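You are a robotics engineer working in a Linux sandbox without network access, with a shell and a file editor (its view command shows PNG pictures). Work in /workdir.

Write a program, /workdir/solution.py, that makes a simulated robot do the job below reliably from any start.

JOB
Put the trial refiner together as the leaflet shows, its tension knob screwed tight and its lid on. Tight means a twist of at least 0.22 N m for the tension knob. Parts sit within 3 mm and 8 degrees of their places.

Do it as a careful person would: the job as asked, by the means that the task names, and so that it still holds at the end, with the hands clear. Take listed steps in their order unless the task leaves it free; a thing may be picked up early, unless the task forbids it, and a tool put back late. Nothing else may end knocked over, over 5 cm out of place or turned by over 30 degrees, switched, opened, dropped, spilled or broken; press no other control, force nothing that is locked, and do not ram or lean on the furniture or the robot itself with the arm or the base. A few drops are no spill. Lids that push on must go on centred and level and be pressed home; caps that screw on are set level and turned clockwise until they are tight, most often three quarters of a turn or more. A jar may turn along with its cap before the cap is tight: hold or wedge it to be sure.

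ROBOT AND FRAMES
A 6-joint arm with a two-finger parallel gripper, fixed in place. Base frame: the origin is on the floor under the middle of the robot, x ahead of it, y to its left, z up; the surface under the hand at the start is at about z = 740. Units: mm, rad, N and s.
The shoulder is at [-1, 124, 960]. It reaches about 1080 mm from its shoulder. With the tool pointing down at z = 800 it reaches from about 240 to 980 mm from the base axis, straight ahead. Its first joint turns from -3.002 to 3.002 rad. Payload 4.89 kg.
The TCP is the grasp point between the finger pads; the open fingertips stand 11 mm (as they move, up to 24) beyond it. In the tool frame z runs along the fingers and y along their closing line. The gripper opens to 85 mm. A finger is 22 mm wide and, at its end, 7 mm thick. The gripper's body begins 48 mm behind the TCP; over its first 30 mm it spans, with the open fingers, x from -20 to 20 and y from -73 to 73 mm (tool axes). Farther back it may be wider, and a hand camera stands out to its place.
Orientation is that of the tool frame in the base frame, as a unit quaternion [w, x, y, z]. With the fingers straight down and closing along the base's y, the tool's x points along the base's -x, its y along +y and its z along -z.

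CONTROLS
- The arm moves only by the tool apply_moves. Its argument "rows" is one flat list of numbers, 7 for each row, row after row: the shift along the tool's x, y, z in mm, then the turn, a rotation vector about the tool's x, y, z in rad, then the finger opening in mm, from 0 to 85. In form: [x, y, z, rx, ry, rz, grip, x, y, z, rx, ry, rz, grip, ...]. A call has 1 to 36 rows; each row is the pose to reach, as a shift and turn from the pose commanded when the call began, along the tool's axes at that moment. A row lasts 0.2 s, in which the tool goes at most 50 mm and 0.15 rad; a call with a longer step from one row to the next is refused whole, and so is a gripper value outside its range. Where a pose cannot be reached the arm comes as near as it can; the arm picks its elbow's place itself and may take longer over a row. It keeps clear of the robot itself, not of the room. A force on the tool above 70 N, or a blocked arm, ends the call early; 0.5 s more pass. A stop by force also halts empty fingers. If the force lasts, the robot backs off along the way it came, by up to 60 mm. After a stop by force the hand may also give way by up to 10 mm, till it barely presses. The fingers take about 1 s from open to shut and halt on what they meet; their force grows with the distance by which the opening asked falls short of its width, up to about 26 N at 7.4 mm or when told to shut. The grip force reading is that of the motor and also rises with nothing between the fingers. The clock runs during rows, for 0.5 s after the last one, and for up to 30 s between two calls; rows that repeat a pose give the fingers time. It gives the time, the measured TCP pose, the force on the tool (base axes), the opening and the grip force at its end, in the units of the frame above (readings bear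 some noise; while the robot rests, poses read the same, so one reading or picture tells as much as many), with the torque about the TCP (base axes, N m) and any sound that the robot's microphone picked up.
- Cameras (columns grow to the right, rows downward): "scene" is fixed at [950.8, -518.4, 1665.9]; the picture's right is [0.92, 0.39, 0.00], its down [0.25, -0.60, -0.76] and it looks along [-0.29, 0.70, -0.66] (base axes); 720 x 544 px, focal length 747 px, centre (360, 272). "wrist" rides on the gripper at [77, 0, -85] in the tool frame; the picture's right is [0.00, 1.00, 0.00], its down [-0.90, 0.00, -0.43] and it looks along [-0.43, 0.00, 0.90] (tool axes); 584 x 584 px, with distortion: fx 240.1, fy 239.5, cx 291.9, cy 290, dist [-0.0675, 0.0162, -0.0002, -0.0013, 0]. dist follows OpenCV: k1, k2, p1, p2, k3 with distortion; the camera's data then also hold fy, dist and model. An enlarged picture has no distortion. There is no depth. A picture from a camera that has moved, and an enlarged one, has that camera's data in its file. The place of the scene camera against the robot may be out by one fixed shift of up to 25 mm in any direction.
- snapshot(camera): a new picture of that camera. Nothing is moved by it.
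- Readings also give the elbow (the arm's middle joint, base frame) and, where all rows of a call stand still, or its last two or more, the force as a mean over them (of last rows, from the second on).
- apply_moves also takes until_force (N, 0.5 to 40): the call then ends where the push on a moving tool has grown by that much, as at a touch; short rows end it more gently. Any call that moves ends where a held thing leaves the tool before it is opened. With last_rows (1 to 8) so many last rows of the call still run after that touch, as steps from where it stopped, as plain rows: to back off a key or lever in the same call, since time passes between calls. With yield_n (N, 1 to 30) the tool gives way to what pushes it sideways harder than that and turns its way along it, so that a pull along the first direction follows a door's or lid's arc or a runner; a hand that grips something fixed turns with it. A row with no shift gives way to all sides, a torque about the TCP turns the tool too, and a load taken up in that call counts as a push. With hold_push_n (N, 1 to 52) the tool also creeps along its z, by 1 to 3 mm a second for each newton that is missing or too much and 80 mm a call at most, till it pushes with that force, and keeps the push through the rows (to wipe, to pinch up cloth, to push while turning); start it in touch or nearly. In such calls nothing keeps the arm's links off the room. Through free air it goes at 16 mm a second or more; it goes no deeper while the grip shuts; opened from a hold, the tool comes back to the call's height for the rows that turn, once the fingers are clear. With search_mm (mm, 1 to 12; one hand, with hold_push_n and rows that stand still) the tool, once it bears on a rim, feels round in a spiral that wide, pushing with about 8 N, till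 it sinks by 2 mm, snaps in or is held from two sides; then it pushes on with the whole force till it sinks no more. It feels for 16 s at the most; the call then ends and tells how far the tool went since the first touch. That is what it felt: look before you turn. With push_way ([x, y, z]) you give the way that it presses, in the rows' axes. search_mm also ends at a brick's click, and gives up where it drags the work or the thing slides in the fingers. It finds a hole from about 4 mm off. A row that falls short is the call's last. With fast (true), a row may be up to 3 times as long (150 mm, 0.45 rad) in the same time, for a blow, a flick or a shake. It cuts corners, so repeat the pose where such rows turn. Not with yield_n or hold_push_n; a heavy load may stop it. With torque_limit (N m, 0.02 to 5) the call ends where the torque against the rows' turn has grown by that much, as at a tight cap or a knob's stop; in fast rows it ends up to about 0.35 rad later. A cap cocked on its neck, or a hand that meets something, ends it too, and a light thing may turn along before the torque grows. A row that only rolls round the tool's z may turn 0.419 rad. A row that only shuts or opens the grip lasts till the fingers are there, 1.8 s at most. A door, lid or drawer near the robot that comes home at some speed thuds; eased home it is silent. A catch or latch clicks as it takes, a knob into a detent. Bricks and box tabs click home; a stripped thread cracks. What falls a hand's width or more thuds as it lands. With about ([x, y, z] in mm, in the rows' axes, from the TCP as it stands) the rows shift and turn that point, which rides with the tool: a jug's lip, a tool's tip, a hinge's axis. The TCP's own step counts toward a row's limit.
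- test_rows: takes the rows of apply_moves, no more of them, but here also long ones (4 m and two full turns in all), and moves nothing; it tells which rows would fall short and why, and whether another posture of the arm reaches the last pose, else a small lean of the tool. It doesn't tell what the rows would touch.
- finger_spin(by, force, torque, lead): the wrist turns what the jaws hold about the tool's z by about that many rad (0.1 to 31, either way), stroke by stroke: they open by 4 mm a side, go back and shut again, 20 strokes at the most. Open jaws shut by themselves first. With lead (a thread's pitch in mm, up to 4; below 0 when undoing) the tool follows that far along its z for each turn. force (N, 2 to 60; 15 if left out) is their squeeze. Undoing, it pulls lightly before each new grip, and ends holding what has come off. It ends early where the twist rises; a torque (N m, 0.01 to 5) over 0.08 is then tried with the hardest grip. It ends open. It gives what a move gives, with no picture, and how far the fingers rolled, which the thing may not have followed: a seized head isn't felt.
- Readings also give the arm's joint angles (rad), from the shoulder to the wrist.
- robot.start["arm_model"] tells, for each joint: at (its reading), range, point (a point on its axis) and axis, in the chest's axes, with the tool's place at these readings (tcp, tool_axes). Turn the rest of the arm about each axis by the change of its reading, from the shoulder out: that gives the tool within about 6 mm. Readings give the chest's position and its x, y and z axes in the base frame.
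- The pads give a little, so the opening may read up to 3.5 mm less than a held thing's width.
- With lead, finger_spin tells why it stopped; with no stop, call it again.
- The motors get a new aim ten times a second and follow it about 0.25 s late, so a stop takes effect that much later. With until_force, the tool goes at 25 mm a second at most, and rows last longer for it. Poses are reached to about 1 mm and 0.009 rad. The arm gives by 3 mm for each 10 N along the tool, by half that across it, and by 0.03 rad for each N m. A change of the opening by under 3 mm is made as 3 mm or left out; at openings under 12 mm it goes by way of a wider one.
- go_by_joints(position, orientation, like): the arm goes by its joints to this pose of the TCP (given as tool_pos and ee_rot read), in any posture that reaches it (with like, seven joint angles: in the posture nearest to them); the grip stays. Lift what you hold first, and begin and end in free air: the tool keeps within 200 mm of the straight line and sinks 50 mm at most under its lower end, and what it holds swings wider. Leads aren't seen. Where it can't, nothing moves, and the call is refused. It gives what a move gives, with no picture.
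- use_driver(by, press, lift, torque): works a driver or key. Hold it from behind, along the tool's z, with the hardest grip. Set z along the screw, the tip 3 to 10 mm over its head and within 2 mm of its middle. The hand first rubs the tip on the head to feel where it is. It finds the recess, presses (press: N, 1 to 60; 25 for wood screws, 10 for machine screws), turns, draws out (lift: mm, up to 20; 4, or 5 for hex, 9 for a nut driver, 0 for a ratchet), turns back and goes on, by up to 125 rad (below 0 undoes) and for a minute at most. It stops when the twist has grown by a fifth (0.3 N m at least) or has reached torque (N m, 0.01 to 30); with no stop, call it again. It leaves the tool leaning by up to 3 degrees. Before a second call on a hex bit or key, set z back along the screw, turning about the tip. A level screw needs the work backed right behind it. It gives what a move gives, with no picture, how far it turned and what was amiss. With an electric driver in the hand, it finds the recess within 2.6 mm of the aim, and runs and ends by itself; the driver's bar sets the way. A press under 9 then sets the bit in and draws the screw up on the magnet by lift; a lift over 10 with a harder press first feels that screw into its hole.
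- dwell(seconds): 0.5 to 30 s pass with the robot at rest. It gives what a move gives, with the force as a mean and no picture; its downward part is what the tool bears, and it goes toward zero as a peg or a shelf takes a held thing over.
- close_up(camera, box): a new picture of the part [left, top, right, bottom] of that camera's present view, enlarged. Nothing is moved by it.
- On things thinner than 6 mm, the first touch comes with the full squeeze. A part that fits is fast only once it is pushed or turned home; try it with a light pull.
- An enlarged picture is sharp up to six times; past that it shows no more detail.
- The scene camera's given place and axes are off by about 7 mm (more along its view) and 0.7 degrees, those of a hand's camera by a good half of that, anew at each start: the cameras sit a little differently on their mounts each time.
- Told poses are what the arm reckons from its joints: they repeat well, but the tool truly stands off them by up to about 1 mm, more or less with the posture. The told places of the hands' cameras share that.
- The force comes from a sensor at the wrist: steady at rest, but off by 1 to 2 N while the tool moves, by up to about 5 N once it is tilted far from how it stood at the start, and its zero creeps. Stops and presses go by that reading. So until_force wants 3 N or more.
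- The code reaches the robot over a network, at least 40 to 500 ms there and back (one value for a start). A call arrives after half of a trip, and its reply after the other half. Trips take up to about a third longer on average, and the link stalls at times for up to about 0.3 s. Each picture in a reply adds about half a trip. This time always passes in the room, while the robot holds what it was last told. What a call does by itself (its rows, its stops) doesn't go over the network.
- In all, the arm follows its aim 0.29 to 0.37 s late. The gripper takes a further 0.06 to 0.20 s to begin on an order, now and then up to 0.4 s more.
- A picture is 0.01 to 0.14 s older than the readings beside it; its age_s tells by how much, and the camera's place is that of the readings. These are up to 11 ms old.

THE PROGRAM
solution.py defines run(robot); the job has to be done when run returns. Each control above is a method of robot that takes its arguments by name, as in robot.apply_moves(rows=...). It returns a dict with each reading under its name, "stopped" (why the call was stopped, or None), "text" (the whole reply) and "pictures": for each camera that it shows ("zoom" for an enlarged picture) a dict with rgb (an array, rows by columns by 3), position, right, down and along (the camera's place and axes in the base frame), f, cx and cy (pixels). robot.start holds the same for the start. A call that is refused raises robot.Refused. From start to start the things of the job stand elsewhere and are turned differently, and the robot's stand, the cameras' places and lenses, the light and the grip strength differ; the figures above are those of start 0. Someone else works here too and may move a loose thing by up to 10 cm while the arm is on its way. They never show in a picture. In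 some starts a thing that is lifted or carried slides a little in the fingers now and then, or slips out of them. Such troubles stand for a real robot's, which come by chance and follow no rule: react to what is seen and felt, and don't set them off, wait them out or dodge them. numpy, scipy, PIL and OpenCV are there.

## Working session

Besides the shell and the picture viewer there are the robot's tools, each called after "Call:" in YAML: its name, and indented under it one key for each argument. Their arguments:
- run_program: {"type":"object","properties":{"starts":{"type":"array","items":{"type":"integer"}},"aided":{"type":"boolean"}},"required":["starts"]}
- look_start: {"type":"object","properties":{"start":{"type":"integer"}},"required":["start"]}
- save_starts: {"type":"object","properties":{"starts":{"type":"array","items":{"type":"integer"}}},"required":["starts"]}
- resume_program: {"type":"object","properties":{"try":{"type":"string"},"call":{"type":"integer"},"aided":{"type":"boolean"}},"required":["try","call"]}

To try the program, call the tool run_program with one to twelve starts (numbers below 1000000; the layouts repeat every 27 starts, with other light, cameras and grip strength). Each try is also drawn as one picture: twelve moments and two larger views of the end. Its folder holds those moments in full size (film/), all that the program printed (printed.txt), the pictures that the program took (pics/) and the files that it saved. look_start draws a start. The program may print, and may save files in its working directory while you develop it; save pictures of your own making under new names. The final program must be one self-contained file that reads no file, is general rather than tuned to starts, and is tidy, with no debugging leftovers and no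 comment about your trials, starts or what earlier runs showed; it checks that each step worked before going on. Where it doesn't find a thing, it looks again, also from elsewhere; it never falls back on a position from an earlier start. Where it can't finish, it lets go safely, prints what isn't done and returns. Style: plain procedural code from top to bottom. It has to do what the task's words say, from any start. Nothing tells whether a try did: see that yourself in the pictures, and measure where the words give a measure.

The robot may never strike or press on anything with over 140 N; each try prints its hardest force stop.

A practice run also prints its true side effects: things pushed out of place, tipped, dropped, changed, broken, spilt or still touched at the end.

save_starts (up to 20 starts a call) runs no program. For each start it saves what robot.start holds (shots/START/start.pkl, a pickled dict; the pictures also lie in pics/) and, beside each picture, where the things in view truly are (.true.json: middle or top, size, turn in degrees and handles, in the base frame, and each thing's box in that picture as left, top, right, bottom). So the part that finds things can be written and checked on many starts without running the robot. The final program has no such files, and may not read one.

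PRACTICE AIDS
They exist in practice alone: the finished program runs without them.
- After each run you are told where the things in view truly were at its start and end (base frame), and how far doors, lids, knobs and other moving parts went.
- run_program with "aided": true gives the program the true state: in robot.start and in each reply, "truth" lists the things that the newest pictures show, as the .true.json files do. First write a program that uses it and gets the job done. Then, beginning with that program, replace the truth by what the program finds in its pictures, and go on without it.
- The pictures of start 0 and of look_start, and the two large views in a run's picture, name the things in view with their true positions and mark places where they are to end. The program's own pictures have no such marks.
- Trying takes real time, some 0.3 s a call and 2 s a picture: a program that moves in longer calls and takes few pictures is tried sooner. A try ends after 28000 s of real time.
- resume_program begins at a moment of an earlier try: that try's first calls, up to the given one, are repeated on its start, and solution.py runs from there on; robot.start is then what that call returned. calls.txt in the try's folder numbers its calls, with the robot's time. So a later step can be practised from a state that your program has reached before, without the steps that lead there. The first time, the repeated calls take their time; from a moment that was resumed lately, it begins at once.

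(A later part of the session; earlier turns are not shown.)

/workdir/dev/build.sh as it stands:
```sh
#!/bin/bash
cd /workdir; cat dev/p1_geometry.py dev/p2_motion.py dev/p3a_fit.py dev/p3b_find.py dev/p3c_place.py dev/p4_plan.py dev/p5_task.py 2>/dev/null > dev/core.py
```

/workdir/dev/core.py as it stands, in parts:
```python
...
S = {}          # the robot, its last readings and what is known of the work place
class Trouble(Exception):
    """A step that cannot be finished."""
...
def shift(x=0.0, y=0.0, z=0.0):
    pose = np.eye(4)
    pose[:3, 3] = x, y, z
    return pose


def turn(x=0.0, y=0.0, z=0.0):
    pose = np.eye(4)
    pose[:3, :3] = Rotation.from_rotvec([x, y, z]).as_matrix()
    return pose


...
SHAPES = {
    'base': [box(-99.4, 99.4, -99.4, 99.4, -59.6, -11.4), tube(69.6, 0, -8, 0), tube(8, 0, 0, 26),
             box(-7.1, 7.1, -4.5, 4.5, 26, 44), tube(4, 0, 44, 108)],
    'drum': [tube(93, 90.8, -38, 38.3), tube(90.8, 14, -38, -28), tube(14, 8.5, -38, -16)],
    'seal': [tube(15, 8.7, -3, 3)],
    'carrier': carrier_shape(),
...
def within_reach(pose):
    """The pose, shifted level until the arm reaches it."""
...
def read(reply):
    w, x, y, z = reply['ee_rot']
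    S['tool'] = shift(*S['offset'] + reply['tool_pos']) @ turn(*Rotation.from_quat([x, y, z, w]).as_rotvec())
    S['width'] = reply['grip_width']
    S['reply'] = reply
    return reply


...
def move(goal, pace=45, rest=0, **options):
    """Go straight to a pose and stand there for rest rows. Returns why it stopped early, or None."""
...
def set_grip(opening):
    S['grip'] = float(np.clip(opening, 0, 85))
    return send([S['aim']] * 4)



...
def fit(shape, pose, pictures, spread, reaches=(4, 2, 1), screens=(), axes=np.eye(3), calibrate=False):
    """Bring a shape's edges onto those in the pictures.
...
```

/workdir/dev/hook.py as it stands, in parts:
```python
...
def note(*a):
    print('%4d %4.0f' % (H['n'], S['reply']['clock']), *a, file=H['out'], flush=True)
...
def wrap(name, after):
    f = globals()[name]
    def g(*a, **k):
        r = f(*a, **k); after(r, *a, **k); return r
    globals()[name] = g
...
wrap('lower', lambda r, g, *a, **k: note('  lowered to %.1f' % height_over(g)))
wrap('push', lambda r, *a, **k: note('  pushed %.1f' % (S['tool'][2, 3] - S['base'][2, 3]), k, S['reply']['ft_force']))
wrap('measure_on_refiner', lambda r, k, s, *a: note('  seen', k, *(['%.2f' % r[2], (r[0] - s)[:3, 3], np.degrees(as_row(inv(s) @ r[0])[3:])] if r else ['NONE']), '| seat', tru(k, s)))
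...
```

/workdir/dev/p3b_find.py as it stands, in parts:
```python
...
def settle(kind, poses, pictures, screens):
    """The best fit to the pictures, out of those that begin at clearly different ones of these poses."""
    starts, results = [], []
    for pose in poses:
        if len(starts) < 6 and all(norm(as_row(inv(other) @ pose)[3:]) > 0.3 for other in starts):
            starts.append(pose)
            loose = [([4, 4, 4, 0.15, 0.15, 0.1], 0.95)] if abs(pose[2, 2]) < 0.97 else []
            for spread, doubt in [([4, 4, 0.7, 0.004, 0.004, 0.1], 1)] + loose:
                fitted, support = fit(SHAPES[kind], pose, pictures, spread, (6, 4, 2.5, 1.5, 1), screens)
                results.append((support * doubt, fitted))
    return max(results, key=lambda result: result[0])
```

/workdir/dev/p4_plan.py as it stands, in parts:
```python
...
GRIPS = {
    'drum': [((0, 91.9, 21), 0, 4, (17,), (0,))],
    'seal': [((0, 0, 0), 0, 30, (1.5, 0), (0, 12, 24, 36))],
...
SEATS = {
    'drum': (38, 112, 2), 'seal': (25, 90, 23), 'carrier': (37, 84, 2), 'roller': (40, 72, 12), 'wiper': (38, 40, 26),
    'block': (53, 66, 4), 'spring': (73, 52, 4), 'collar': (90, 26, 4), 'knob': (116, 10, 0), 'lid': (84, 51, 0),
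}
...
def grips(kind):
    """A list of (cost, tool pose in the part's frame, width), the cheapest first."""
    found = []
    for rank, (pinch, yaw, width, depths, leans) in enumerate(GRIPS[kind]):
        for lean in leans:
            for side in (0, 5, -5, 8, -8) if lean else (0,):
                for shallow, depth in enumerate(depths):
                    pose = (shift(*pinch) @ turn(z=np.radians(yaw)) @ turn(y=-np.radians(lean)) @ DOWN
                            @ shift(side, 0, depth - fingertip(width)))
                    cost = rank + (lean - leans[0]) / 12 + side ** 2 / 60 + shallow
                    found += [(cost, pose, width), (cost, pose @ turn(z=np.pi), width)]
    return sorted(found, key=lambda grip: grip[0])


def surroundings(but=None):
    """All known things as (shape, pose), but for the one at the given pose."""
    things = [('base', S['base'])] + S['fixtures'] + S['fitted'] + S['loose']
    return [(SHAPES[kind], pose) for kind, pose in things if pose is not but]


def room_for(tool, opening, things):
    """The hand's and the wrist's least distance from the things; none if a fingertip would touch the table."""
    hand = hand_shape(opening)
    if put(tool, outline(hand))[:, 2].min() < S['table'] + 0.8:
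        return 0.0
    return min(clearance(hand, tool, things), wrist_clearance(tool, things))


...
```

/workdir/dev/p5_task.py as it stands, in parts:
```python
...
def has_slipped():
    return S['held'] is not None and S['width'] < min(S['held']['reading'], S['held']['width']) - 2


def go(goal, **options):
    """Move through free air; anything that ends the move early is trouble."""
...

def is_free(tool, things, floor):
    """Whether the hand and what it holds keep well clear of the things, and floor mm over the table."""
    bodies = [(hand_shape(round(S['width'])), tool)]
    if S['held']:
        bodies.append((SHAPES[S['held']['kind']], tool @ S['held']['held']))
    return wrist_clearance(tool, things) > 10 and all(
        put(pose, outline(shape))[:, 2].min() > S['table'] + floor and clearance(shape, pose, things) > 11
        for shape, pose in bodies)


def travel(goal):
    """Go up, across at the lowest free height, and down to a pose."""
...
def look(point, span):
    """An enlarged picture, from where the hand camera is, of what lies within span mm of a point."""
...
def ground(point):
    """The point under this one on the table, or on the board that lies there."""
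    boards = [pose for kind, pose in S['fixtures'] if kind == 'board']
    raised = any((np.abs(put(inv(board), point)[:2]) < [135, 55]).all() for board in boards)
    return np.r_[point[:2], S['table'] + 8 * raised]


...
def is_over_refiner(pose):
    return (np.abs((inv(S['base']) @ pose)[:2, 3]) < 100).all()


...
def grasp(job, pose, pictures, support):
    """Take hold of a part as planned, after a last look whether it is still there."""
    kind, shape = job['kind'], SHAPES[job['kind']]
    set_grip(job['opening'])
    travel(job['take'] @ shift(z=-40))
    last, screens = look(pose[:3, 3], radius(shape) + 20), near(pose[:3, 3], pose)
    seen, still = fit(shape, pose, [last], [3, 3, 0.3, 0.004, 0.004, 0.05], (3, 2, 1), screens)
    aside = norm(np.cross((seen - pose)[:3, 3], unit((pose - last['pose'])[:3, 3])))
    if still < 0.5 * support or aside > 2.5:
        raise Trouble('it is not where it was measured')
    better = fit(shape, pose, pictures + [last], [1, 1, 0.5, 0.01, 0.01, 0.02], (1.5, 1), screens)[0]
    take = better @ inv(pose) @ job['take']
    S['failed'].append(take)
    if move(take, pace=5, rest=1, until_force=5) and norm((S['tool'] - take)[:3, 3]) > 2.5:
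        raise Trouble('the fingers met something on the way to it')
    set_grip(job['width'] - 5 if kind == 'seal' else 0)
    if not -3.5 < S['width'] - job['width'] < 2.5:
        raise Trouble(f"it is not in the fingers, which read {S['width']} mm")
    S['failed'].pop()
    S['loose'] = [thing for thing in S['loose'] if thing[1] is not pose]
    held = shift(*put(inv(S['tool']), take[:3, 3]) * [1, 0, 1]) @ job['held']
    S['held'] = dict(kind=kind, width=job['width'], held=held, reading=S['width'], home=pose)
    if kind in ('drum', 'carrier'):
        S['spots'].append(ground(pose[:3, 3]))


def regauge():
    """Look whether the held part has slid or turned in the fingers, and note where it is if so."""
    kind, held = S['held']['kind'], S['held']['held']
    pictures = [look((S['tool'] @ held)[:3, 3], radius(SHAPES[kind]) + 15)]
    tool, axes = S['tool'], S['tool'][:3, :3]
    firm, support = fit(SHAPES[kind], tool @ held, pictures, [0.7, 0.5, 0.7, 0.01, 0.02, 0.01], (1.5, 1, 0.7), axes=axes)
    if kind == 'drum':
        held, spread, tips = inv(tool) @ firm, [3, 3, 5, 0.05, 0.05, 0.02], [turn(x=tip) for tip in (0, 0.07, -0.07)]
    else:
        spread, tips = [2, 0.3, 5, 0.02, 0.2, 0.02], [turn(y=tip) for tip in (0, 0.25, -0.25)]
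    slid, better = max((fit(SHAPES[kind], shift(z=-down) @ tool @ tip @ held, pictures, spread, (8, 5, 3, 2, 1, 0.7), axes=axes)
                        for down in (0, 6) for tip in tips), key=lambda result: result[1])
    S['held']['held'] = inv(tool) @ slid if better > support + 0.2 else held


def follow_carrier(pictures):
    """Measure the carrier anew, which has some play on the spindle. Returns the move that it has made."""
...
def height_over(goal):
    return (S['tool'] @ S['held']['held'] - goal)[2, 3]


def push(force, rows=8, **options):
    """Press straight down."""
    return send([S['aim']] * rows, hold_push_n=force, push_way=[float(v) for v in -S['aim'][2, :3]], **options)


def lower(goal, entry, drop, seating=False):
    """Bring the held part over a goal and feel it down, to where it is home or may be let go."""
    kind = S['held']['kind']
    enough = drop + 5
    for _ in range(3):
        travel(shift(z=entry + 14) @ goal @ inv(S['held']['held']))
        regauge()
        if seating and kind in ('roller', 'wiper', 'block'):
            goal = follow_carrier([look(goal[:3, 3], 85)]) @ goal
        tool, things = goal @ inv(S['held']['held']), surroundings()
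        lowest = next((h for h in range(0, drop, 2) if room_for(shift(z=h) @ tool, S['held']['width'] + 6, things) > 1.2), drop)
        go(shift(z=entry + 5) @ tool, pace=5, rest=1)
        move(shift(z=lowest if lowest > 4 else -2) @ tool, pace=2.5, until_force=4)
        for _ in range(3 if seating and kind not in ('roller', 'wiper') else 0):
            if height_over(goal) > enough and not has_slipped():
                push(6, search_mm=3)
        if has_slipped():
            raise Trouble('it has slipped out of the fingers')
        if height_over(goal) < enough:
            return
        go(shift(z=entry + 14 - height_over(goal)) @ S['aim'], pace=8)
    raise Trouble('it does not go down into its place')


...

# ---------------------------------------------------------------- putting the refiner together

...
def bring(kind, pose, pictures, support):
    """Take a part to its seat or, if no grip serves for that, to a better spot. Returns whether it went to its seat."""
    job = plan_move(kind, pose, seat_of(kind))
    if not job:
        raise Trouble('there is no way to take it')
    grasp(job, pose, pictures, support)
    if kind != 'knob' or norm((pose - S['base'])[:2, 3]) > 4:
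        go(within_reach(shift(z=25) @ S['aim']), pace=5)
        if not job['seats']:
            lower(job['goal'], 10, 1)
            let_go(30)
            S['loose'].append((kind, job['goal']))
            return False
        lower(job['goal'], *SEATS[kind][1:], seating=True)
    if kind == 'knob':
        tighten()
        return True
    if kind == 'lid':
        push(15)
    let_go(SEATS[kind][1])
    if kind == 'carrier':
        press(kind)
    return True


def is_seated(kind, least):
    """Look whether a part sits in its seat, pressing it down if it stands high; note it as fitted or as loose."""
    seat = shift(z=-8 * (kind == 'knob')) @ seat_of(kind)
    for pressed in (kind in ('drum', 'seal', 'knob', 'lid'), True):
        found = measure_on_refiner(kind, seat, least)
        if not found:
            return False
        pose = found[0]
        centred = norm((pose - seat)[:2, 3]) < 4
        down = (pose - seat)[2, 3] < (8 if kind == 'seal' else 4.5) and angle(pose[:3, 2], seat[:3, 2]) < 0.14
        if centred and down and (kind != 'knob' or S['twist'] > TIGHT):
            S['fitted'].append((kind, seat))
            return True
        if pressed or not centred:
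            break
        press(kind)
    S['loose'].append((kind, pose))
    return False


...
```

```bash
cd /workdir/dev; cp p5_task.py p5_v2.py; python3 - <<'E'
import re
def sub(f,a,b):
    s=open(f).read(); assert s.count(a)==1,(f,a,s.count(a)); open(f,'w').write(s.replace(a,b))
sub('p3b_find.py','''    """The best fit to the pictures, out of those that begin at clearly different ones of these poses."""
''','''    """The best fit to the pictures, out of those that begin at clearly different ones of these poses.

    A thing is taken to rest on a level top unless the pictures clearly show it propped up.
    """
''')
sub('p3b_find.py','''            loose = [([4, 4, 4, 0.15, 0.15, 0.1], 0.95)] if abs(pose[2, 2]) < 0.97 else []
            for spread, doubt in [([4, 4, 0.7, 0.004, 0.004, 0.1], 1)] + loose:
                fitted, support = fit(SHAPES[kind], pose, pictures, spread, (6, 4, 2.5, 1.5, 1), screens)
                results.append((support * doubt, fitted))
''','''            ways = [([4, 4, 0.05, 0.004, 0.004, 0.1], 0.13 if kind == 'wiper' else 0.04), ([4, 4, 4, 0.15, 0.15, 0.1], 0)]
            for spread, trust in ways[:2 if abs(pose[2, 2]) < 0.97 else 1]:
                fitted, support = fit(SHAPES[kind], pose, pictures, spread, (6, 4, 2.5, 1.5, 1), screens)
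                results.append((support + trust, fitted))
''')
sub('p4_plan.py',"'drum': [((0, 91.9, 21), 0, 4, (17,), (0,))],","'drum': [((0, 91.9, 0), 0, 4, (14,), (0,))],")
sub('p4_plan.py','''                    found += [(cost, pose, width), (cost, pose @ turn(z=np.pi), width)]
''','''                    for tool in (pose, pose @ turn(z=np.pi)):
                        hides_blade = kind == 'wiper' and lean < 70 and tool[2, 0] > 0
                        found.append((cost + 2 * hides_blade, tool, width))
''')
f='p5_task.py'
sub(f,'''def is_free(tool, things, floor):''','''def sag():
    """How much lower than expected the held part may hang if it slides in the fingers."""
    return 45 if S['held']['kind'] == 'drum' else 10


def is_free(tool, things, floor):''')
sub(f,"bodies.append((SHAPES[S['held']['kind']], tool @ S['held']['held']))","bodies.append((SHAPES[S['held']['kind']], shift(z=-sag()) @ tool @ S['held']['held']))")
sub(f,"[1, 1, 0.5, 0.01, 0.01, 0.02], (1.5, 1)","[1, 1, 0.05, 0.004, 0.004, 0.02], (1.5, 1)")
sub(f,'''    S['held']['held'] = inv(tool) @ slid if better > support + 0.2 else held
''','''    if max(support, better) < 0.33 or kind == 'wiper' and better > support + 0.3:
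        raise Trouble('it has turned in the fingers')
    S['held']['held'] = inv(tool) @ slid if better > support + 0.2 and kind != 'wiper' else held
''')
s=open(f).read(); a=s.index('def lower('); b=s.index('# ---------------------------------------------------------------- putting the refiner')
s=s[:a]+'''def lower(seat):
    """Bring the held part over its seat and feel it down, to where it is home or may be let go."""
    kind = S['held']['kind']
    entry, drop = SEATS[kind][1:]
    for _ in range(3):
        hover = entry + 6 + sag()
        travel(shift(z=hover) @ seat @ inv(S['held']['held']))
        regauge()
        if kind in ('roller', 'wiper', 'block'):
            seat = follow_carrier([look(seat[:3, 3], 85)]) @ seat
        tool, things = seat @ inv(S['held']['held']), surroundings()
        lowest = next((h for h in range(0, drop, 2) if room_for(shift(z=h) @ tool, S['held']['width'] + 6, things) > 1.2), drop)
        enough = {'wiper': lowest + 1.5, 'roller': lowest + 3, 'knob': 2.2, 'lid': 2.2}.get(kind, drop + 5)
        go(shift(z=entry + 5) @ tool, pace=5, rest=1)
        move(shift(z=lowest if lowest > 4 else -2) @ tool, pace=2.5, until_force=4)
        for _ in range(0 if kind in ('roller', 'wiper') else 3):
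            if height_over(seat) > enough and not has_slipped():
                push(6, search_mm=3)
        if has_slipped():
            raise Trouble('it has slipped out of the fingers')
        if height_over(seat) < enough:
            return
        go(shift(z=hover - height_over(seat)) @ S['aim'], pace=8)
    raise Trouble('it does not go down into its place')


def let_go(lift):
    opening = max(16, S['held']['width'] + 6)
    S['held'] = None
    set_grip(opening)
    go(within_reach(shift(z=lift) @ S['aim']), pace=10)


def put_down(pose):
    """Feel the held part down towards a pose, until something bears it."""
    tool = pose @ inv(S['held']['held'])
    travel(shift(z=15 + sag()) @ tool)
    move(shift(z=-2) @ tool, pace=2.5, until_force=12 if S['held']['kind'] == 'drum' else 4)


def recover():
    """Get the hand empty and clear, putting back what it holds. Returns whether a part was left on the refiner."""
    held = S['held']
    if held and not has_slipped():
        try:
            put_down(held['home'])
        except Trouble:
            if not has_slipped():
                move(shift(z=S['table'] - S['aim'][2, 3]) @ S['aim'], pace=8, until_force=4)
    left = S['tool'] @ held['held'] if held else None
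    S['held'] = None
    set_grip(S['width'] + 10)
    move(within_reach(shift(z=sag_of_hand) @ S['aim']), pace=10)
    if held and not is_over_refiner(left):
        S['loose'].append((held['kind'], shift(*ground(left[:3, 3]))))
    return bool(held) and is_over_refiner(left)


'''.replace("move(within_reach(shift(z=sag_of_hand) @ S['aim']), pace=10)","move(within_reach(S['aim'] @ shift(z=-70)), pace=10)")+s[b:]
open(f,'w').write(s)
sub(f,"            lower(job['goal'], 10, 1)\n","            put_down(job['goal'])\n")
sub(f,"lower(job['goal'], *SEATS[kind][1:], seating=True)","lower(job['goal'])")
sub(f,"(8 if kind == 'seal' else 4.5)","{'seal': 8, 'lid': 2}.get(kind, 4.5)")
sub('hook.py',"wrap('push',","wrap('put_down', lambda r, g: note('  put down at %.1f' % height_over(g)))\nwrap('push',")
E
grep -n "z=-40" p5_task.py p4_plan.py; cat t11.py; cat mk.sh build.sh
```

```text
p5_task.py:247:    travel(job['take'] @ shift(z=-40))
p4_plan.py:70:             and all(reachable(pose) for pose in (tool, shift(z=lift) @ tool, tool @ shift(z=-40)))]
from t3 import *
import lay,sys
S['table']=740
ORDER=['drum','seal','carrier','roller','roller','wiper','wiper','block','spring','collar','knob','lid']
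def world(s):
    th=lay.things(s)
    for run in data.runs():
        if int(run.split('start')[1])%27==s: th=pickle.load(open(run+'/log.pkl','rb'))[1]; th=[(k[0],t) for k,t in th]
    return th
for s in map(int,sys.argv[1:]) if sys.argv[1:] else range(27):
    th=world(s); S['base']=B=true_pose('base',[t for k,t in th if k=='base'][0]); S['fitted']=[]
    S['fixtures']=[(k,true_pose(k,t) if k=='board' else shift(*t['centre'])@turn(z=np.radians(t['yaw']))@turn(x=np.radians(54))) for k,t in th if k in('board','leaflet')]
    S['loose']=[(k,true_pose(k,t)) for k,t in th if k in ORDER]; S['spots']=[]; out=[]; t0=time.time()
    for i,k in enumerate(ORDER):
        sg=1 if ORDER[i-1]!=k else -1
        seat=B@shift(45*sg*(k=='roller'),59.3*sg*(k=='wiper'),SEATS[k][0])@turn(y=QUARTER*(k=='roller'))
        c=[p for kk,p in S['loose'] if kk==k]
        if c:
            p=c[0]; pl=plan_move(k,p,seat); S['loose']=[x for x in S['loose'] if x[1] is not p]
            if k in('drum','carrier'): S['spots'].append(np.r_[p[:2,3],740])
            if not pl: out.append('%s FAIL r=%d ax-az=%d tilt%d'%(k.upper(),norm((p[:3,3]-SHOULDER)[:2]),np.degrees(heading(p[:,2 if k in('roller','wiper') else 0])-heading(p[:3,3]-SHOULDER)),np.degrees(np.arccos(p[2,2]))))
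            elif not pl['seats'] or pl['cost']>4.5 or pl['take'][2,2]>-.99 and k!='wiper': out.append('%s%s c%.1f l%d'%(k,'' if pl['seats'] else '*',pl['cost'],np.degrees(np.arccos(-pl['take'][2,2]))))
        else: out.append('('+k+')')
        S['fitted'].append((k,seat))
    print(s,'%.0fs'%(time.time()-t0),' | '.join(out),flush=True)
#!/bin/bash
cd /workdir; dev/build.sh; cat dev/core.py dev/hook.py > solution.py; python3 -m pyflakes dev/core.py 2>/dev/null; python3 -c "import ast;ast.parse(open('solution.py').read())"; wc -l dev/core.py
#!/bin/bash
cd /workdir; cat dev/p1_geometry.py dev/p2_motion.py dev/p3a_fit.py dev/p3b_find.py dev/p3c_place.py dev/p4_plan.py dev/p5_task.py 2>/dev/null > dev/core.py
```

```bash
cd /workdir/dev; python3 - <<'E'
def sub(f,a,b):
    s=open(f).read(); assert s.count(a)==1,(f,a,s.count(a)); open(f,'w').write(s.replace(a,b))
f='p5_task.py'
sub(f,"travel(job['take'] @ shift(z=-40))","travel(job['take'] @ shift(z=-70 if kind == 'drum' else -40))")
sub(f,"'roller': lowest + 3,","'roller': max(lowest, 6) + 3,")
sub('t11.py',"S['table']=740","S['table']=740; S['failed']=[]; S['disturbed']=set()")
E
./mk.sh; (OMP_NUM_THREADS=1 python3 t11.py $(seq 0 13) > /tmp/a.txt &  OMP_NUM_THREADS=1 python3 t11.py $(seq 14 26) > /tmp/b.txt; wait); cat /tmp/a.txt /tmp/b.txt
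```

```text
1296 dev/core.py
0 13s wiper c4.9 l45 | wiper* c8.1 l30 | block c7.1 l15 | knob* c2.3 l15
1 35s wiper c6.5 l45 | wiper* c3.9 l0
2 12s wiper* c8.2 l30
3 9s wiper c6.6 l26
4 19s wiper c8.6 l25 | wiper* c6.3 l14
5 20s wiper c5.2 l45 | wiper* c11.9 l11 | knob* c1.3 l14
6 13s wiper* c3.8 l0 | block c2.6 l15 | (spring) | (knob)
7 7s roller c10.9 l48 | roller c5.5 l30 | wiper c5.1 l45 | wiper c4.8 l45 | collar c2.0 l12
8 6s wiper c4.6 l36
9 16s roller c5.3 l10 | wiper c5.2 l45 | wiper* c4.0 l0 | (spring) | knob* c1.3 l15 | lid c2.0 l23
10 7s wiper c4.5 l45 | wiper c5.6 l25
11 6s wiper c4.9 l45 | wiper c5.2 l25
12 18s roller c4.9 l15 | wiper c8.9 l35 | wiper* c6.5 l36
13 6s roller c3.9 l10 | block c5.8 l45
14 8s roller c6.4 l41 | knob* c1.3 l15
15 8s roller c5.3 l29 | wiper c5.1 l45
16 18s wiper* c6.4 l14
17 17s wiper* c6.4 l14 | wiper c6.4 l36
18 8s wiper c4.5 l45 | knob* c1.3 l15
19 16s seal c2.1 l12 | wiper c7.1 l49 | wiper* c6.4 l14
20 15s seal c2.1 l11 | roller c4.4 l20 | wiper* c4.2 l0 | wiper c8.5 l25
21 16s wiper* c5.5 l0 | wiper c5.2 l45
22 12s roller c7.2 l24 | wiper c8.5 l35 | wiper c5.0 l45
23 12s wiper* c11.3 l12
24 7s 
25 15s roller c3.5 l9 | wiper* c3.8 l0 | wiper c5.2 l44 | block c2.6 l15 | lid c2.0 l23
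26 8s wiper c8.9 l47 | wiper c5.4 l35
```

Call:
run_program:
  starts: [141,145,146,151,153,156,157,159,160,152,135,149]
  aided: true

```text
start 141: the program ran to its end; ended at 1005 s after 389 calls; force stops 0; side effects: none; picture: runs/029_start141/film.png
truly, at the start (base frame, mm): trial refiner base middle [509.0, 460.0, 829.0], turned -44.0 degrees; refiner drum middle [239.0, 599.0, 778.0], turned -45.0 degrees; spindle seal middle [191.0, 815.0, 743.0], turned -73.0 degrees; stone carrier middle [619.0, 271.0, 749.0], turned -48.0 degrees; granite roller middle [767.0, 179.0, 770.0], turned -160.0 degrees; drum wiper middle [699.0, 596.0, 746.0], turned -119.0 degrees; granite roller middle [792.0, 64.0, 770.0], turned 78.0 degrees; drum wiper middle [885.0, 148.0, 746.0], turned 104.0 degrees; pressure block middle [971.0, 252.0, 747.0], turned -38.0 degrees; tension spring middle [225.0, 759.0, 753.0], turned -55.0 degrees; spring collar middle [704.0, 135.0, 744.0], turned -156.0 degrees; drum lid middle [440.0, 733.0, 754.0], turned -123.0 degrees; tension knob middle [306.0, 814.0, 755.0], turned 174.0 degrees
truly, at the end (base frame, mm): trial refiner base middle [509.0, 460.0, 829.0], turned -44.0 degrees; refiner drum middle [508.0, 460.0, 848.0], turned -76.0 degrees; stone carrier middle [509.0, 460.0, 847.0], turned -45.0 degrees; granite roller middle [477.0, 491.0, 850.0], turned 136.0 degrees; drum wiper middle [466.0, 418.0, 848.0], turned 134.0 degrees; granite roller middle [540.0, 427.0, 850.0], turned -45.0 degrees; drum wiper middle [550.0, 500.0, 848.0], turned -47.0 degrees; pressure block middle [509.0, 460.0, 863.0], turned -46.0 degrees; tension spring middle [508.0, 460.0, 883.0], turned -99.0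 degrees; drum lid middle [440.0, 733.0, 754.0], turned -123.0 degrees; tension knob middle [306.0, 814.0, 755.0], turned 174.0 degrees
The roller: it has slipped out of the fingers.
The block: it has slipped out of the fingers.
The collar: it has slipped out of the fingers.
Not done: collar, knob, lid; the collar could not be found or fitted.

start 145: the program ran to its end; ended at 1130 s after 411 calls; force stops 1, the hardest at 70 N; side effects: none; picture: runs/029_start145/film.png
truly, at the start (base frame, mm): trial refiner base middle [407.0, 464.0, 829.0], turned -44.0 degrees; refiner drum middle [212.0, 613.0, 778.0], turned 43.0 degrees; spindle seal middle [11.0, 598.0, 743.0], turned -2.0 degrees; stone carrier middle [549.0, 233.0, 749.0], turned -46.0 degrees; granite roller middle [834.0, 355.0, 770.0], turned 130.0 degrees; drum wiper middle [834.0, 236.0, 746.0], turned -114.0 degrees; granite roller middle [612.0, 525.0, 770.0], turned -98.0 degrees; drum wiper middle [763.0, 106.0, 746.0], turned -12.0 degrees; pressure block middle [558.0, 63.0, 747.0], turned -65.0 degrees; tension spring middle [39.0, 754.0, 753.0], turned -51.0 degrees; spring collar middle [621.0, 140.0, 744.0], turned -24.0 degrees; drum lid middle [301.0, 840.0, 754.0], turned 124.0 degrees; tension knob middle [497.0, 677.0, 755.0], turned -44.0 degrees; draining board middle [672.0, 332.0, 752.0], turned -45.0 degrees
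truly, at the end (base frame, mm): trial refiner base middle [407.0, 464.0, 829.0], turned -44.0 degrees; refiner drum middle [406.0, 464.0, 848.0], turned 14.0 degrees; spindle seal middle [408.0, 464.0, 835.0], turned -68.0 degrees; stone carrier middle [408.0, 464.0, 847.0], turned -45.0 degrees; granite roller middle [440.0, 433.0, 850.0], turned 135.0 degrees; drum wiper middle [366.0, 422.0, 848.0], turned -46.0 degrees; granite roller middle [377.0, 496.0, 850.0], turned 135.0 degrees; drum wiper middle [449.0, 506.0, 848.0], turned -43.0 degrees; pressure block middle [406.0, 464.0, 863.0], turned -44.0 degrees; tension spring middle [407.0, 464.0, 883.0], turned -80.0 degrees; spring collar middle [407.0, 463.0, 899.0], turned 22.0 degrees; drum lid middle [406.0, 465.0, 894.0], turned 112.0 degrees; tension knob middle [407.0, 464.0, 918.0], turned -107.0 degrees; draining board middle [672.0, 332.0, 752.0], turned -45.0 degrees; leaflet middle [734.0, 661.0, 873.0], turned -44.0 degrees
The seal: it is not in the fingers, which read 24.9 mm.
The seal: it has slipped out of the fingers.
The refiner is put together; its knob bore a twist of 0.34 N m.

start 146: the program ran to its end; ended at 1091 s after 377 calls; force stops 0; side effects: none; picture: runs/029_start146/film.png
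truly, at the start (base frame, mm): trial refiner base middle [328.0, -481.0, 829.0], turned 45.0 degrees; refiner drum middle [516.0, -298.0, 778.0], turned -148.0 degrees; spindle seal middle [807.0, -265.0, 743.0], turned 141.0 degrees; stone carrier middle [178.0, -630.0, 749.0], turned 143.0 degrees; granite roller middle [305.0, -701.0, 778.0], turned -157.0 degrees; drum wiper middle [387.0, -940.0, 746.0], turned 75.0 degrees; granite roller middle [471.0, -680.0, 770.0], turned 145.0 degrees; drum wiper middle [87.0, -804.0, 746.0], turned -33.0 degrees; pressure block middle [24.0, -684.0, 747.0], turned -133.0 degrees; tension spring middle [595.0, -162.0, 753.0], turned 2.0 degrees; spring collar middle [81.0, -718.0, 744.0], turned -42.0 degrees; drum lid middle [661.0, -476.0, 754.0], turned -137.0 degrees; tension knob middle [679.0, -226.0, 755.0], turned -154.0 degrees
truly, at the end (base frame, mm): trial refiner base middle [328.0, -481.0, 829.0], turned 45.0 degrees; refiner drum middle [328.0, -481.0, 848.0], turned -177.0 degrees; spindle seal middle [328.0, -481.0, 835.0], turned 92.0 degrees; stone carrier middle [328.0, -482.0, 847.0], turned 45.0 degrees; granite roller middle [359.0, -451.0, 850.0], turned -136.0 degrees; drum wiper middle [371.0, -524.0, 848.0], turned 45.0 degrees; granite roller middle [297.0, -514.0, 850.0], turned 44.0 degrees; drum wiper middle [286.0, -440.0, 848.0], turned -135.0 degrees; pressure block middle [328.0, -481.0, 862.0], turned -136.0 degrees; tension spring middle [328.0, -480.0, 882.0], turned -55.0 degrees; spring collar middle [328.0, -481.0, 899.0], turned -10.0 degrees; drum lid middle [328.0, -481.0, 894.0], turned -167.0 degrees; tension knob middle [328.0, -481.0, 918.0], turned 129.0 degrees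; draining board middle [271.0, -790.0, 752.0], turned -136.0 degrees
The refiner is put together; its knob bore a twist of 0.35 N m.

start 151: the program ran to its end; ended at 1160 s after 404 calls; force stops 0; side effects: none; picture: runs/029_start151/film.png
truly, at the start (base frame, mm): trial refiner base middle [415.0, -508.0, 829.0], turned -128.0 degrees; refiner drum middle [491.0, -258.0, 778.0], turned -135.0 degrees; stone carrier middle [164.0, -572.0, 749.0], turned 36.0 degrees; granite roller middle [296.0, -363.0, 770.0], turned -70.0 degrees; drum wiper middle [160.0, -725.0, 746.0], turned -137.0 degrees; granite roller middle [445.0, -713.0, 770.0], turned -91.0 degrees; drum wiper middle [-34.0, -749.0, 746.0], turned -143.0 degrees; pressure block middle [73.0, -745.0, 747.0], turned -166.0 degrees; spring collar middle [17.0, -625.0, 744.0], turned 86.0 degrees; drum lid middle [665.0, -379.0, 754.0], turned -133.0 degrees; tension knob middle [770.0, -271.0, 755.0], turned 62.0 degrees; draining board middle [262.0, -742.0, 752.0], turned -135.0 degrees
truly, at the end (base frame, mm): trial refiner base middle [415.0, -508.0, 829.0], turned -128.0 degrees; refiner drum middle [415.0, -508.0, 848.0], turned -159.0 degrees; spindle seal middle [416.0, -508.0, 835.0], turned -134.0 degrees; stone carrier middle [415.0, -508.0, 847.0], turned 51.0 degrees; granite roller middle [444.0, -472.0, 850.0], turned -130.0 degrees; drum wiper middle [369.0, -471.0, 848.0], turned -129.0 degrees; granite roller middle [386.0, -543.0, 850.0], turned -129.0 degrees; drum wiper middle [462.0, -546.0, 848.0], turned -129.0 degrees; pressure block middle [416.0, -508.0, 863.0], turned -129.0 degrees; tension spring middle [415.0, -508.0,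 883.0], turned -92.0 degrees; spring collar middle [415.0, -508.0, 899.0], turned -136.0 degrees; drum lid middle [416.0, -508.0, 894.0], turned -157.0 degrees; tension knob middle [415.0, -508.0, 918.0], turned 44.0 degrees; leaflet middle [608.0, -796.0, 873.0], turned -129.0 degrees; draining board middle [262.0, -742.0, 752.0], turned -135.0 degrees
The collar: it is not where it was measured.
The refiner is put together; its knob bore a twist of 0.39 N m.

start 153: the program ran to its end; ended at 1219 s after 412 calls; force stops 0; side effects: none; picture: runs/029_start153/film.png
truly, at the start (base frame, mm): trial refiner base middle [675.0, 91.0, 829.0], turned -93.0 degrees; refiner drum middle [567.0, 315.0, 778.0], turned -83.0 degrees; spindle seal middle [534.0, 572.0, 743.0], turned 134.0 degrees; stone carrier middle [528.0, -160.0, 749.0], turned -134.0 degrees; granite roller middle [864.0, -151.0, 770.0], turned 113.0 degrees; drum wiper middle [644.0, -327.0, 746.0], turned -163.0 degrees; granite roller middle [846.0, 32.0, 770.0], turned 133.0 degrees; drum wiper middle [720.0, -406.0, 746.0], turned 41.0 degrees; pressure block middle [511.0, -394.0, 747.0], turned -43.0 degrees; spring collar middle [648.0, -405.0, 744.0], turned 64.0 degrees; drum lid middle [855.0, 338.0, 754.0], turned -92.0 degrees; tension knob middle [890.0, 479.0, 755.0], turned 16.0 degrees; draining board middle [760.0, -190.0, 752.0], turned -90.0 degrees
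truly, at the end (base frame, mm): trial refiner base middle [675.0, 91.0, 829.0], turned -93.0 degrees; refiner drum middle [675.0, 91.0, 848.0], turned -115.0 degrees; spindle seal middle [675.0, 91.0, 835.0], turned 90.0 degrees; stone carrier middle [675.0, 91.0, 847.0], turned 87.0 degrees; granite roller middle [672.0, 45.0, 850.0], turned 85.0 degrees; drum wiper middle [616.0, 94.0, 848.0], turned -93.0 degrees; granite roller middle [677.0, 135.0, 850.0], turned -95.0 degrees; drum wiper middle [733.0, 87.0, 848.0], turned -94.0 degrees; pressure block middle [675.0, 92.0, 863.0], turned -94.0 degrees; tension spring middle [674.0, 92.0, 883.0], turned -25.0 degrees; spring collar middle [674.0, 91.0, 899.0], turned 111.0 degrees; drum lid middle [674.0, 91.0, 894.0], turned -109.0 degrees; tension knob middle [675.0, 91.0, 918.0], turned -34.0 degrees; draining board middle [760.0, -190.0, 752.0], turned -90.0 degrees; leaflet middle [1044.0, 4.0, 873.0], turned -91.0 degrees
The lid: it is not where it was measured.
The refiner is put together; its knob bore a twist of 0.35 N m.

start 156: the program ran to its end; ended at 1212 s after 400 calls; force stops 0; side effects: none; picture: runs/029_start156/film.png
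truly, at the start (base frame, mm): trial refiner base middle [517.0, 552.0, 829.0], turned -45.0 degrees; refiner drum middle [253.0, 624.0, 778.0], turned -36.0 degrees; spindle seal middle [200.0, 819.0, 743.0], turned -148.0 degrees; stone carrier middle [559.0, 308.0, 749.0], turned -34.0 degrees; granite roller middle [671.0, 403.0, 778.0], turned -109.0 degrees; drum wiper middle [726.0, 544.0, 746.0], turned 105.0 degrees; granite roller middle [377.0, 423.0, 770.0], turned 118.0 degrees; drum wiper middle [696.0, 254.0, 746.0], turned -176.0 degrees; pressure block middle [854.0, 150.0, 747.0], turned 68.0 degrees; tension spring middle [52.0, 722.0, 753.0], turned -13.0 degrees; spring collar middle [800.0, 198.0, 744.0], turned -53.0 degrees; drum lid middle [416.0, 821.0, 754.0], turned -57.0 degrees; tension knob middle [135.0, 710.0, 755.0], turned 45.0 degrees
truly, at the end (base frame, mm): trial refiner base middle [517.0, 552.0, 829.0], turned -45.0 degrees; refiner drum middle [517.0, 552.0, 848.0], turned -52.0 degrees; spindle seal middle [517.0, 552.0, 835.0], turned -176.0 degrees; stone carrier middle [517.0, 551.0, 847.0], turned -45.0 degrees; granite roller middle [549.0, 519.0, 850.0], turned 135.0 degrees; drum wiper middle [476.0, 510.0, 848.0], turned -45.0 degrees; granite roller middle [485.0, 582.0, 850.0], turned -45.0 degrees; drum wiper middle [558.0, 593.0, 848.0], turned 136.0 degrees; pressure block middle [517.0, 551.0, 863.0], turned -46.0 degrees; tension spring middle [517.0, 551.0, 883.0], turned -39.0 degrees; spring collar middle [517.0, 551.0, 899.0], turned -12.0 degrees; drum lid middle [517.0, 551.0, 894.0], turned -68.0 degrees; tension knob middle [517.0, 552.0, 918.0], turned 6.0 degrees; leaflet middle [838.0,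 683.0, 873.0], turned -48.0 degrees; draining board middle [734.0, 381.0, 752.0], turned -49.0 degrees
The collar: it is not where it was measured.
The refiner is put together; its knob bore a twist of 0.37 N m.

start 157: the program ran to its end; ended at 1274 s after 492 calls; force stops 0; side effects: none; picture: runs/029_start157/film.png
truly, at the start (base frame, mm): trial refiner base middle [591.0, 441.0, 829.0], turned -51.0 degrees; refiner drum middle [347.0, 556.0, 778.0], turned -137.0 degrees; spindle seal middle [245.0, 755.0, 743.0], turned 135.0 degrees; stone carrier middle [800.0, 3.0, 749.0], turned -136.0 degrees; granite roller middle [707.0, 276.0, 770.0], turned 93.0 degrees; drum wiper middle [735.0, 529.0, 746.0], turned 128.0 degrees; granite roller middle [1002.0, 363.0, 770.0], turned 62.0 degrees; drum wiper middle [632.0, 124.0, 746.0], turned -148.0 degrees; pressure block middle [728.0, 114.0, 747.0], turned 24.0 degrees; tension spring middle [236.0, 678.0, 753.0], turned -114.0 degrees; spring collar middle [607.0, 215.0, 744.0], turned -54.0 degrees; drum lid middle [520.0, 682.0, 754.0], turned -45.0 degrees; tension knob middle [377.0, 759.0, 755.0], turned -143.0 degrees
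truly, at the end (base frame, mm): trial refiner base middle [591.0, 441.0, 829.0], turned -51.0 degrees; refiner drum middle [591.0, 442.0, 848.0], turned -158.0 degrees; spindle seal middle [591.0, 442.0, 835.0], turned 93.0 degrees; stone carrier middle [591.0, 442.0, 847.0], turned 128.0 degrees; granite roller middle [562.0, 477.0, 850.0], turned -53.0 degrees; drum wiper middle [544.0, 404.0, 848.0], turned -52.0 degrees; granite roller middle [619.0, 407.0, 850.0], turned -53.0 degrees; drum wiper middle [638.0, 479.0, 848.0], turned -52.0 degrees; pressure block middle [591.0, 442.0, 862.0], turned -53.0 degrees; tension spring middle [590.0, 441.0, 882.0], turned -154.0 degrees; spring collar middle [590.0, 441.0, 899.0], turned -48.0 degrees; drum lid middle [591.0, 441.0, 894.0], turned -67.0 degrees; tension knob middle [591.0, 441.0, 918.0], turned 153.0 degrees; leaflet middle [885.0, 624.0, 873.0], turned -45.0 degrees; draining board middle [848.0, 297.0, 752.0], turned -45.0 degrees
The wiper: it has turned in the fingers.
The wiper: it does not go down into its place.
The wiper: it has slipped out of the fingers.
The refiner is put together; its knob bore a twist of 0.35 N m.

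start 159: the program ran to its end; ended at 1191 s after 376 calls; force stops 0; side effects: none; picture: runs/029_start159/film.png
truly, at the start (base frame, mm): trial refiner base middle [376.0, 441.0, 829.0], turned 135.0 degrees; refiner drum middle [202.0, 614.0, 778.0], turned -47.0 degrees; spindle seal middle [34.0, 743.0, 743.0], turned -123.0 degrees; stone carrier middle [545.0, 311.0, 749.0], turned -125.0 degrees; granite roller middle [454.0, 636.0, 770.0], turned 87.0 degrees; drum wiper middle [641.0, 206.0, 746.0], turned -90.0 degrees; granite roller middle [867.0, 328.0, 770.0], turned 123.0 degrees; drum wiper middle [681.0, 121.0, 746.0], turned -97.0 degrees; pressure block middle [695.0, 529.0, 747.0], turned -51.0 degrees; tension spring middle [123.0, 863.0, 753.0], turned 140.0 degrees; spring collar middle [630.0, 73.0, 744.0], turned 22.0 degrees; drum lid middle [321.0, 835.0, 754.0], turned 138.0 degrees; tension knob middle [-10.0, 779.0, 755.0], turned 18.0 degrees
truly, at the end (base frame, mm): trial refiner base middle [376.0, 441.0, 829.0], turned 135.0 degrees; refiner drum middle [376.0, 441.0, 848.0], turned -77.0 degrees; spindle seal middle [376.0, 441.0, 835.0], turned -158.0 degrees; stone carrier middle [376.0, 442.0, 847.0], turned 134.0 degrees; granite roller middle [345.0, 476.0, 850.0], turned 133.0 degrees; drum wiper middle [334.0, 401.0, 848.0], turned -45.0 degrees; granite roller middle [407.0, 410.0, 850.0], turned 134.0 degrees; drum wiper middle [419.0, 482.0, 848.0], turned -46.0 degrees; pressure block middle [376.0, 442.0, 863.0], turned -46.0 degrees; tension spring middle [376.0, 441.0, 883.0], turned 111.0 degrees; spring collar middle [376.0, 440.0, 899.0], turned 66.0 degrees; drum lid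 middle [377.0, 441.0, 894.0], turned 123.0 degrees; tension knob middle [376.0, 441.0, 918.0], turned -52.0 degrees; draining board middle [672.0, 403.0, 752.0], turned -45.0 degrees
The roller: it has slipped out of the fingers.
The refiner is put together; its knob bore a twist of 0.42 N m.

start 160: the program ran to its end; ended at 1182 s after 428 calls; force stops 0; side effects: none; picture: runs/029_start160/film.png
truly, at the start (base frame, mm): trial refiner base middle [509.0, 549.0, 829.0], turned -53.0 degrees; refiner drum middle [293.0, 668.0, 778.0], turned -45.0 degrees; spindle seal middle [148.0, 783.0, 743.0], turned -162.0 degrees; stone carrier middle [613.0, 288.0, 749.0], turned -138.0 degrees; granite roller middle [653.0, 442.0, 770.0], turned -10.0 degrees; drum wiper middle [675.0, 639.0, 746.0], turned -112.0 degrees; granite roller middle [801.0, 224.0, 778.0], turned 83.0 degrees; drum wiper middle [735.0, 144.0, 746.0], turned -170.0 degrees; pressure block middle [884.0, 474.0, 747.0], turned -4.0 degrees; tension spring middle [314.0, 517.0, 753.0], turned -32.0 degrees; spring collar middle [800.0, 230.0, 744.0], turned -9.0 degrees; drum lid middle [392.0, 916.0, 754.0], turned 44.0 degrees; tension knob middle [469.0, 772.0, 755.0], turned 37.0 degrees; draining board middle [778.0, 438.0, 752.0], turned -45.0 degrees
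truly, at the end (base frame, mm): trial refiner base middle [509.0, 549.0, 829.0], turned -53.0 degrees; refiner drum middle [508.0, 549.0, 848.0], turned -65.0 degrees; spindle seal middle [509.0, 549.0, 835.0], turned 153.0 degrees; stone carrier middle [509.0, 548.0, 847.0], turned -53.0 degrees; granite roller middle [482.0, 585.0, 850.0], turned 127.0 degrees; drum wiper middle [462.0, 512.0, 848.0], turned -53.0 degrees; granite roller middle [536.0, 511.0, 850.0], turned -52.0 degrees; drum wiper middle [557.0, 584.0, 848.0], turned -53.0 degrees; pressure block middle [509.0, 548.0, 863.0], turned 127.0 degrees; tension spring middle [509.0, 549.0, 883.0], turned -29.0 degrees; spring collar middle [508.0, 549.0, 899.0], turned 26.0 degrees; drum lid middle [508.0, 549.0, 894.0], turned 18.0 degrees; tension knob middle [509.0, 549.0, 918.0], turned 2.0 degrees; leaflet middle [805.0, 753.0, 873.0], turned -46.0 degrees; draining board middle [778.0, 438.0, 752.0], turned -45.0 degrees
The drum: it is not where it was measured.
The refiner is put together; its knob bore a twist of 0.37 N m.

start 152: the program ran to its end; ended at 1158 s after 442 calls; force stops 0; side effects: none; picture: runs/029_start152/film.png
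truly, at the start (base frame, mm): trial refiner base middle [518.0, -601.0, 829.0], turned -139.0 degrees; refiner drum middle [562.0, -331.0, 778.0], turned -134.0 degrees; spindle seal middle [840.0, -322.0, 743.0], turned -79.0 degrees; stone carrier middle [271.0, -633.0, 749.0], turned 44.0 degrees; granite roller middle [198.0, -782.0, 770.0], turned -74.0 degrees; drum wiper middle [440.0, -824.0, 746.0], turned -50.0 degrees; granite roller middle [381.0, -491.0, 770.0], turned -176.0 degrees; drum wiper middle [347.0, -891.0, 752.0], turned 135.0 degrees; pressure block middle [155.0, -900.0, 747.0], turned -152.0 degrees; tension spring middle [625.0, -170.0, 753.0], turned -14.0 degrees; spring collar middle [81.0, -657.0, 744.0], turned -142.0 degrees; drum lid middle [746.0, -467.0, 754.0], turned -129.0 degrees; tension knob middle [654.0, -237.0, 755.0], turned -43.0 degrees
truly, at the end (base frame, mm): trial refiner base middle [518.0, -601.0, 829.0], turned -139.0 degrees; refiner drum middle [518.0, -600.0, 848.0], turned -153.0 degrees; spindle seal middle [519.0, -601.0, 835.0], turned -84.0 degrees; stone carrier middle [519.0, -601.0, 847.0], turned 40.0 degrees; granite roller middle [483.0, -630.0, 850.0], turned -140.0 degrees; drum wiper middle [482.0, -556.0, 848.0], turned -140.0 degrees; granite roller middle [554.0, -571.0, 850.0], turned 39.0 degrees; drum wiper middle [557.0, -645.0, 848.0], turned -140.0 degrees; pressure block middle [518.0, -601.0, 862.0], turned -141.0 degrees; tension spring middle [518.0, -600.0, 882.0], turned -49.0 degrees; spring collar middle [518.0, -600.0, 899.0], turned -100.0 degrees; drum lid middle [518.0, -601.0, 894.0], turned -148.0 degrees; tension knob middle [518.0, -601.0, 918.0], turned -121.0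 degrees; leaflet middle [665.0, -864.0, 873.0], turned -141.0 degrees; draining board middle [332.0, -813.0, 752.0], turned -135.0 degrees
The seal: it is not in the fingers, which read 23.5 mm.
The carrier may stand a little askew.
The refiner is put together; its knob bore a twist of 0.45 N m.

start 135: the program ran to its end; ended at 612 s after 260 calls; force stops 0; side effects: none; picture: runs/029_start135/film.png
truly, at the start (base frame, mm): trial refiner base middle [613.0, 510.0, 829.0], turned 135.0 degrees; refiner drum middle [324.0, 656.0, 778.0], turned 136.0 degrees; stone carrier middle [663.0, 260.0, 749.0], turned -44.0 degrees; granite roller middle [491.0, 375.0, 770.0], turned 168.0 degrees; drum wiper middle [769.0, 93.0, 746.0], turned 138.0 degrees; granite roller middle [837.0, 145.0, 770.0], turned 139.0 degrees; drum wiper middle [977.0, 409.0, 746.0], turned 9.0 degrees; pressure block middle [789.0, 555.0, 747.0], turned 10.0 degrees; tension spring middle [169.0, 696.0, 753.0], turned -102.0 degrees; spring collar middle [735.0, 164.0, 744.0], turned 160.0 degrees; drum lid middle [531.0, 752.0, 754.0], turned -48.0 degrees; tension knob middle [448.0, 907.0, 755.0], turned -121.0 degrees
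truly, at the end (base frame, mm): trial refiner base middle [613.0, 510.0, 829.0], turned 135.0 degrees; refiner drum middle [612.0, 510.0, 848.0], turned 121.0 degrees; spindle seal middle [612.0, 510.0, 835.0], turned 12.0 degrees; stone carrier middle [613.0, 510.0, 847.0], turned -44.0 degrees; granite roller middle [580.0, 541.0, 850.0], turned 136.0 degrees; drum wiper middle [769.0, 93.0, 746.0], turned 138.0 degrees; granite roller middle [682.0, 394.0, 770.0], turned -47.0 degrees; drum wiper middle [977.0, 409.0, 746.0], turned 9.0 degrees; pressure block middle [789.0, 555.0, 747.0], turned 10.0 degrees; tension spring middle [169.0, 696.0, 753.0], turned -102.0 degrees; spring collar middle [735.0, 164.0, 744.0], turned 160.0 degrees; drum lid middle [531.0, 752.0, 754.0], turned -48.0 degrees; tension knob middle [448.0, 907.0, 755.0], turned -121.0 degrees; draining board middle [848.0, 368.0, 752.0], turned -45.0 degrees; leaflet middle [925.0, 692.0, 873.0], turned -49.0 degrees
The carrier: the fingers met something on the way to it.
The roller: it has slipped out of the fingers.
The roller: it has slipped out of the fingers.
The roller: it is not where it was measured.
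The roller: it is not where it was measured.
The roller: it is not where it was measured.
The roller: it is not where it was measured.
The roller: it is not where it was measured.
The roller: it is not where it was measured.
The roller: it is not where it was measured.
The roller: it is not where it was measured.
Not done: roller, wiper, wiper, block, spring, collar, knob, lid; the roller could not be found or fitted.

start 149: the program ran to its end; ended at 1275 s after 454 calls; force stops 0; side effects: none; picture: runs/029_start149/film.png
truly, at the start (base frame, mm): trial refiner base middle [448.0, 484.0, 829.0], turned 38.0 degrees; refiner drum middle [199.0, 598.0, 778.0], turned -39.0 degrees; spindle seal middle [32.0, 753.0, 743.0], turned 144.0 degrees; stone carrier middle [545.0, 258.0, 749.0], turned -51.0 degrees; granite roller middle [596.0, 119.0, 770.0], turned -143.0 degrees; drum wiper middle [900.0, 245.0, 746.0], turned -132.0 degrees; granite roller middle [751.0, 234.0, 766.0], turned -135.0 degrees; drum wiper middle [722.0, 56.0, 746.0], turned 72.0 degrees; pressure block middle [698.0, 185.0, 747.0], turned -59.0 degrees; tension spring middle [248.0, 823.0, 753.0], turned -173.0 degrees; spring collar middle [757.0, 111.0, 744.0], turned 137.0 degrees; drum lid middle [376.0, 745.0, 754.0], turned -40.0 degrees; tension knob middle [273.0, 893.0, 755.0], turned -177.0 degrees
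truly, at the end (base frame, mm): trial refiner base middle [448.0, 484.0, 829.0], turned 38.0 degrees; refiner drum middle [448.0, 484.0, 848.0], turned -60.0 degrees; spindle seal middle [448.0, 484.0, 835.0], turned 104.0 degrees; stone carrier middle [448.0, 484.0, 847.0], turned 37.0 degrees; granite roller middle [412.0, 456.0, 850.0], turned -144.0 degrees; drum wiper middle [485.0, 436.0, 848.0], turned 38.0 degrees; granite roller middle [485.0, 512.0, 850.0], turned 37.0 degrees; drum wiper middle [413.0, 530.0, 848.0], turned 37.0 degrees; pressure block middle [448.0, 484.0, 863.0], turned 37.0 degrees; tension spring middle [448.0, 484.0, 883.0], turned 150.0 degrees; spring collar middle [448.0, 483.0, 899.0], turned 175.0 degrees; drum lid middle [448.0, 484.0, 894.0], turned -55.0 degrees; tension knob middle [448.0, 484.0, 918.0], turned 146.0 degrees; leaflet middle [735.0, 711.0, 873.0], turned -47.0 degrees; draining board middle [743.0, 380.0, 752.0], turned -40.0 degrees
The seal: it has slipped out of the fingers.
The wiper: it has turned in the fingers.
The block: it is not where it was measured.
The collar: it has slipped out of the fingers.
The refiner is put together; its knob bore a twist of 0.43 N m.
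```

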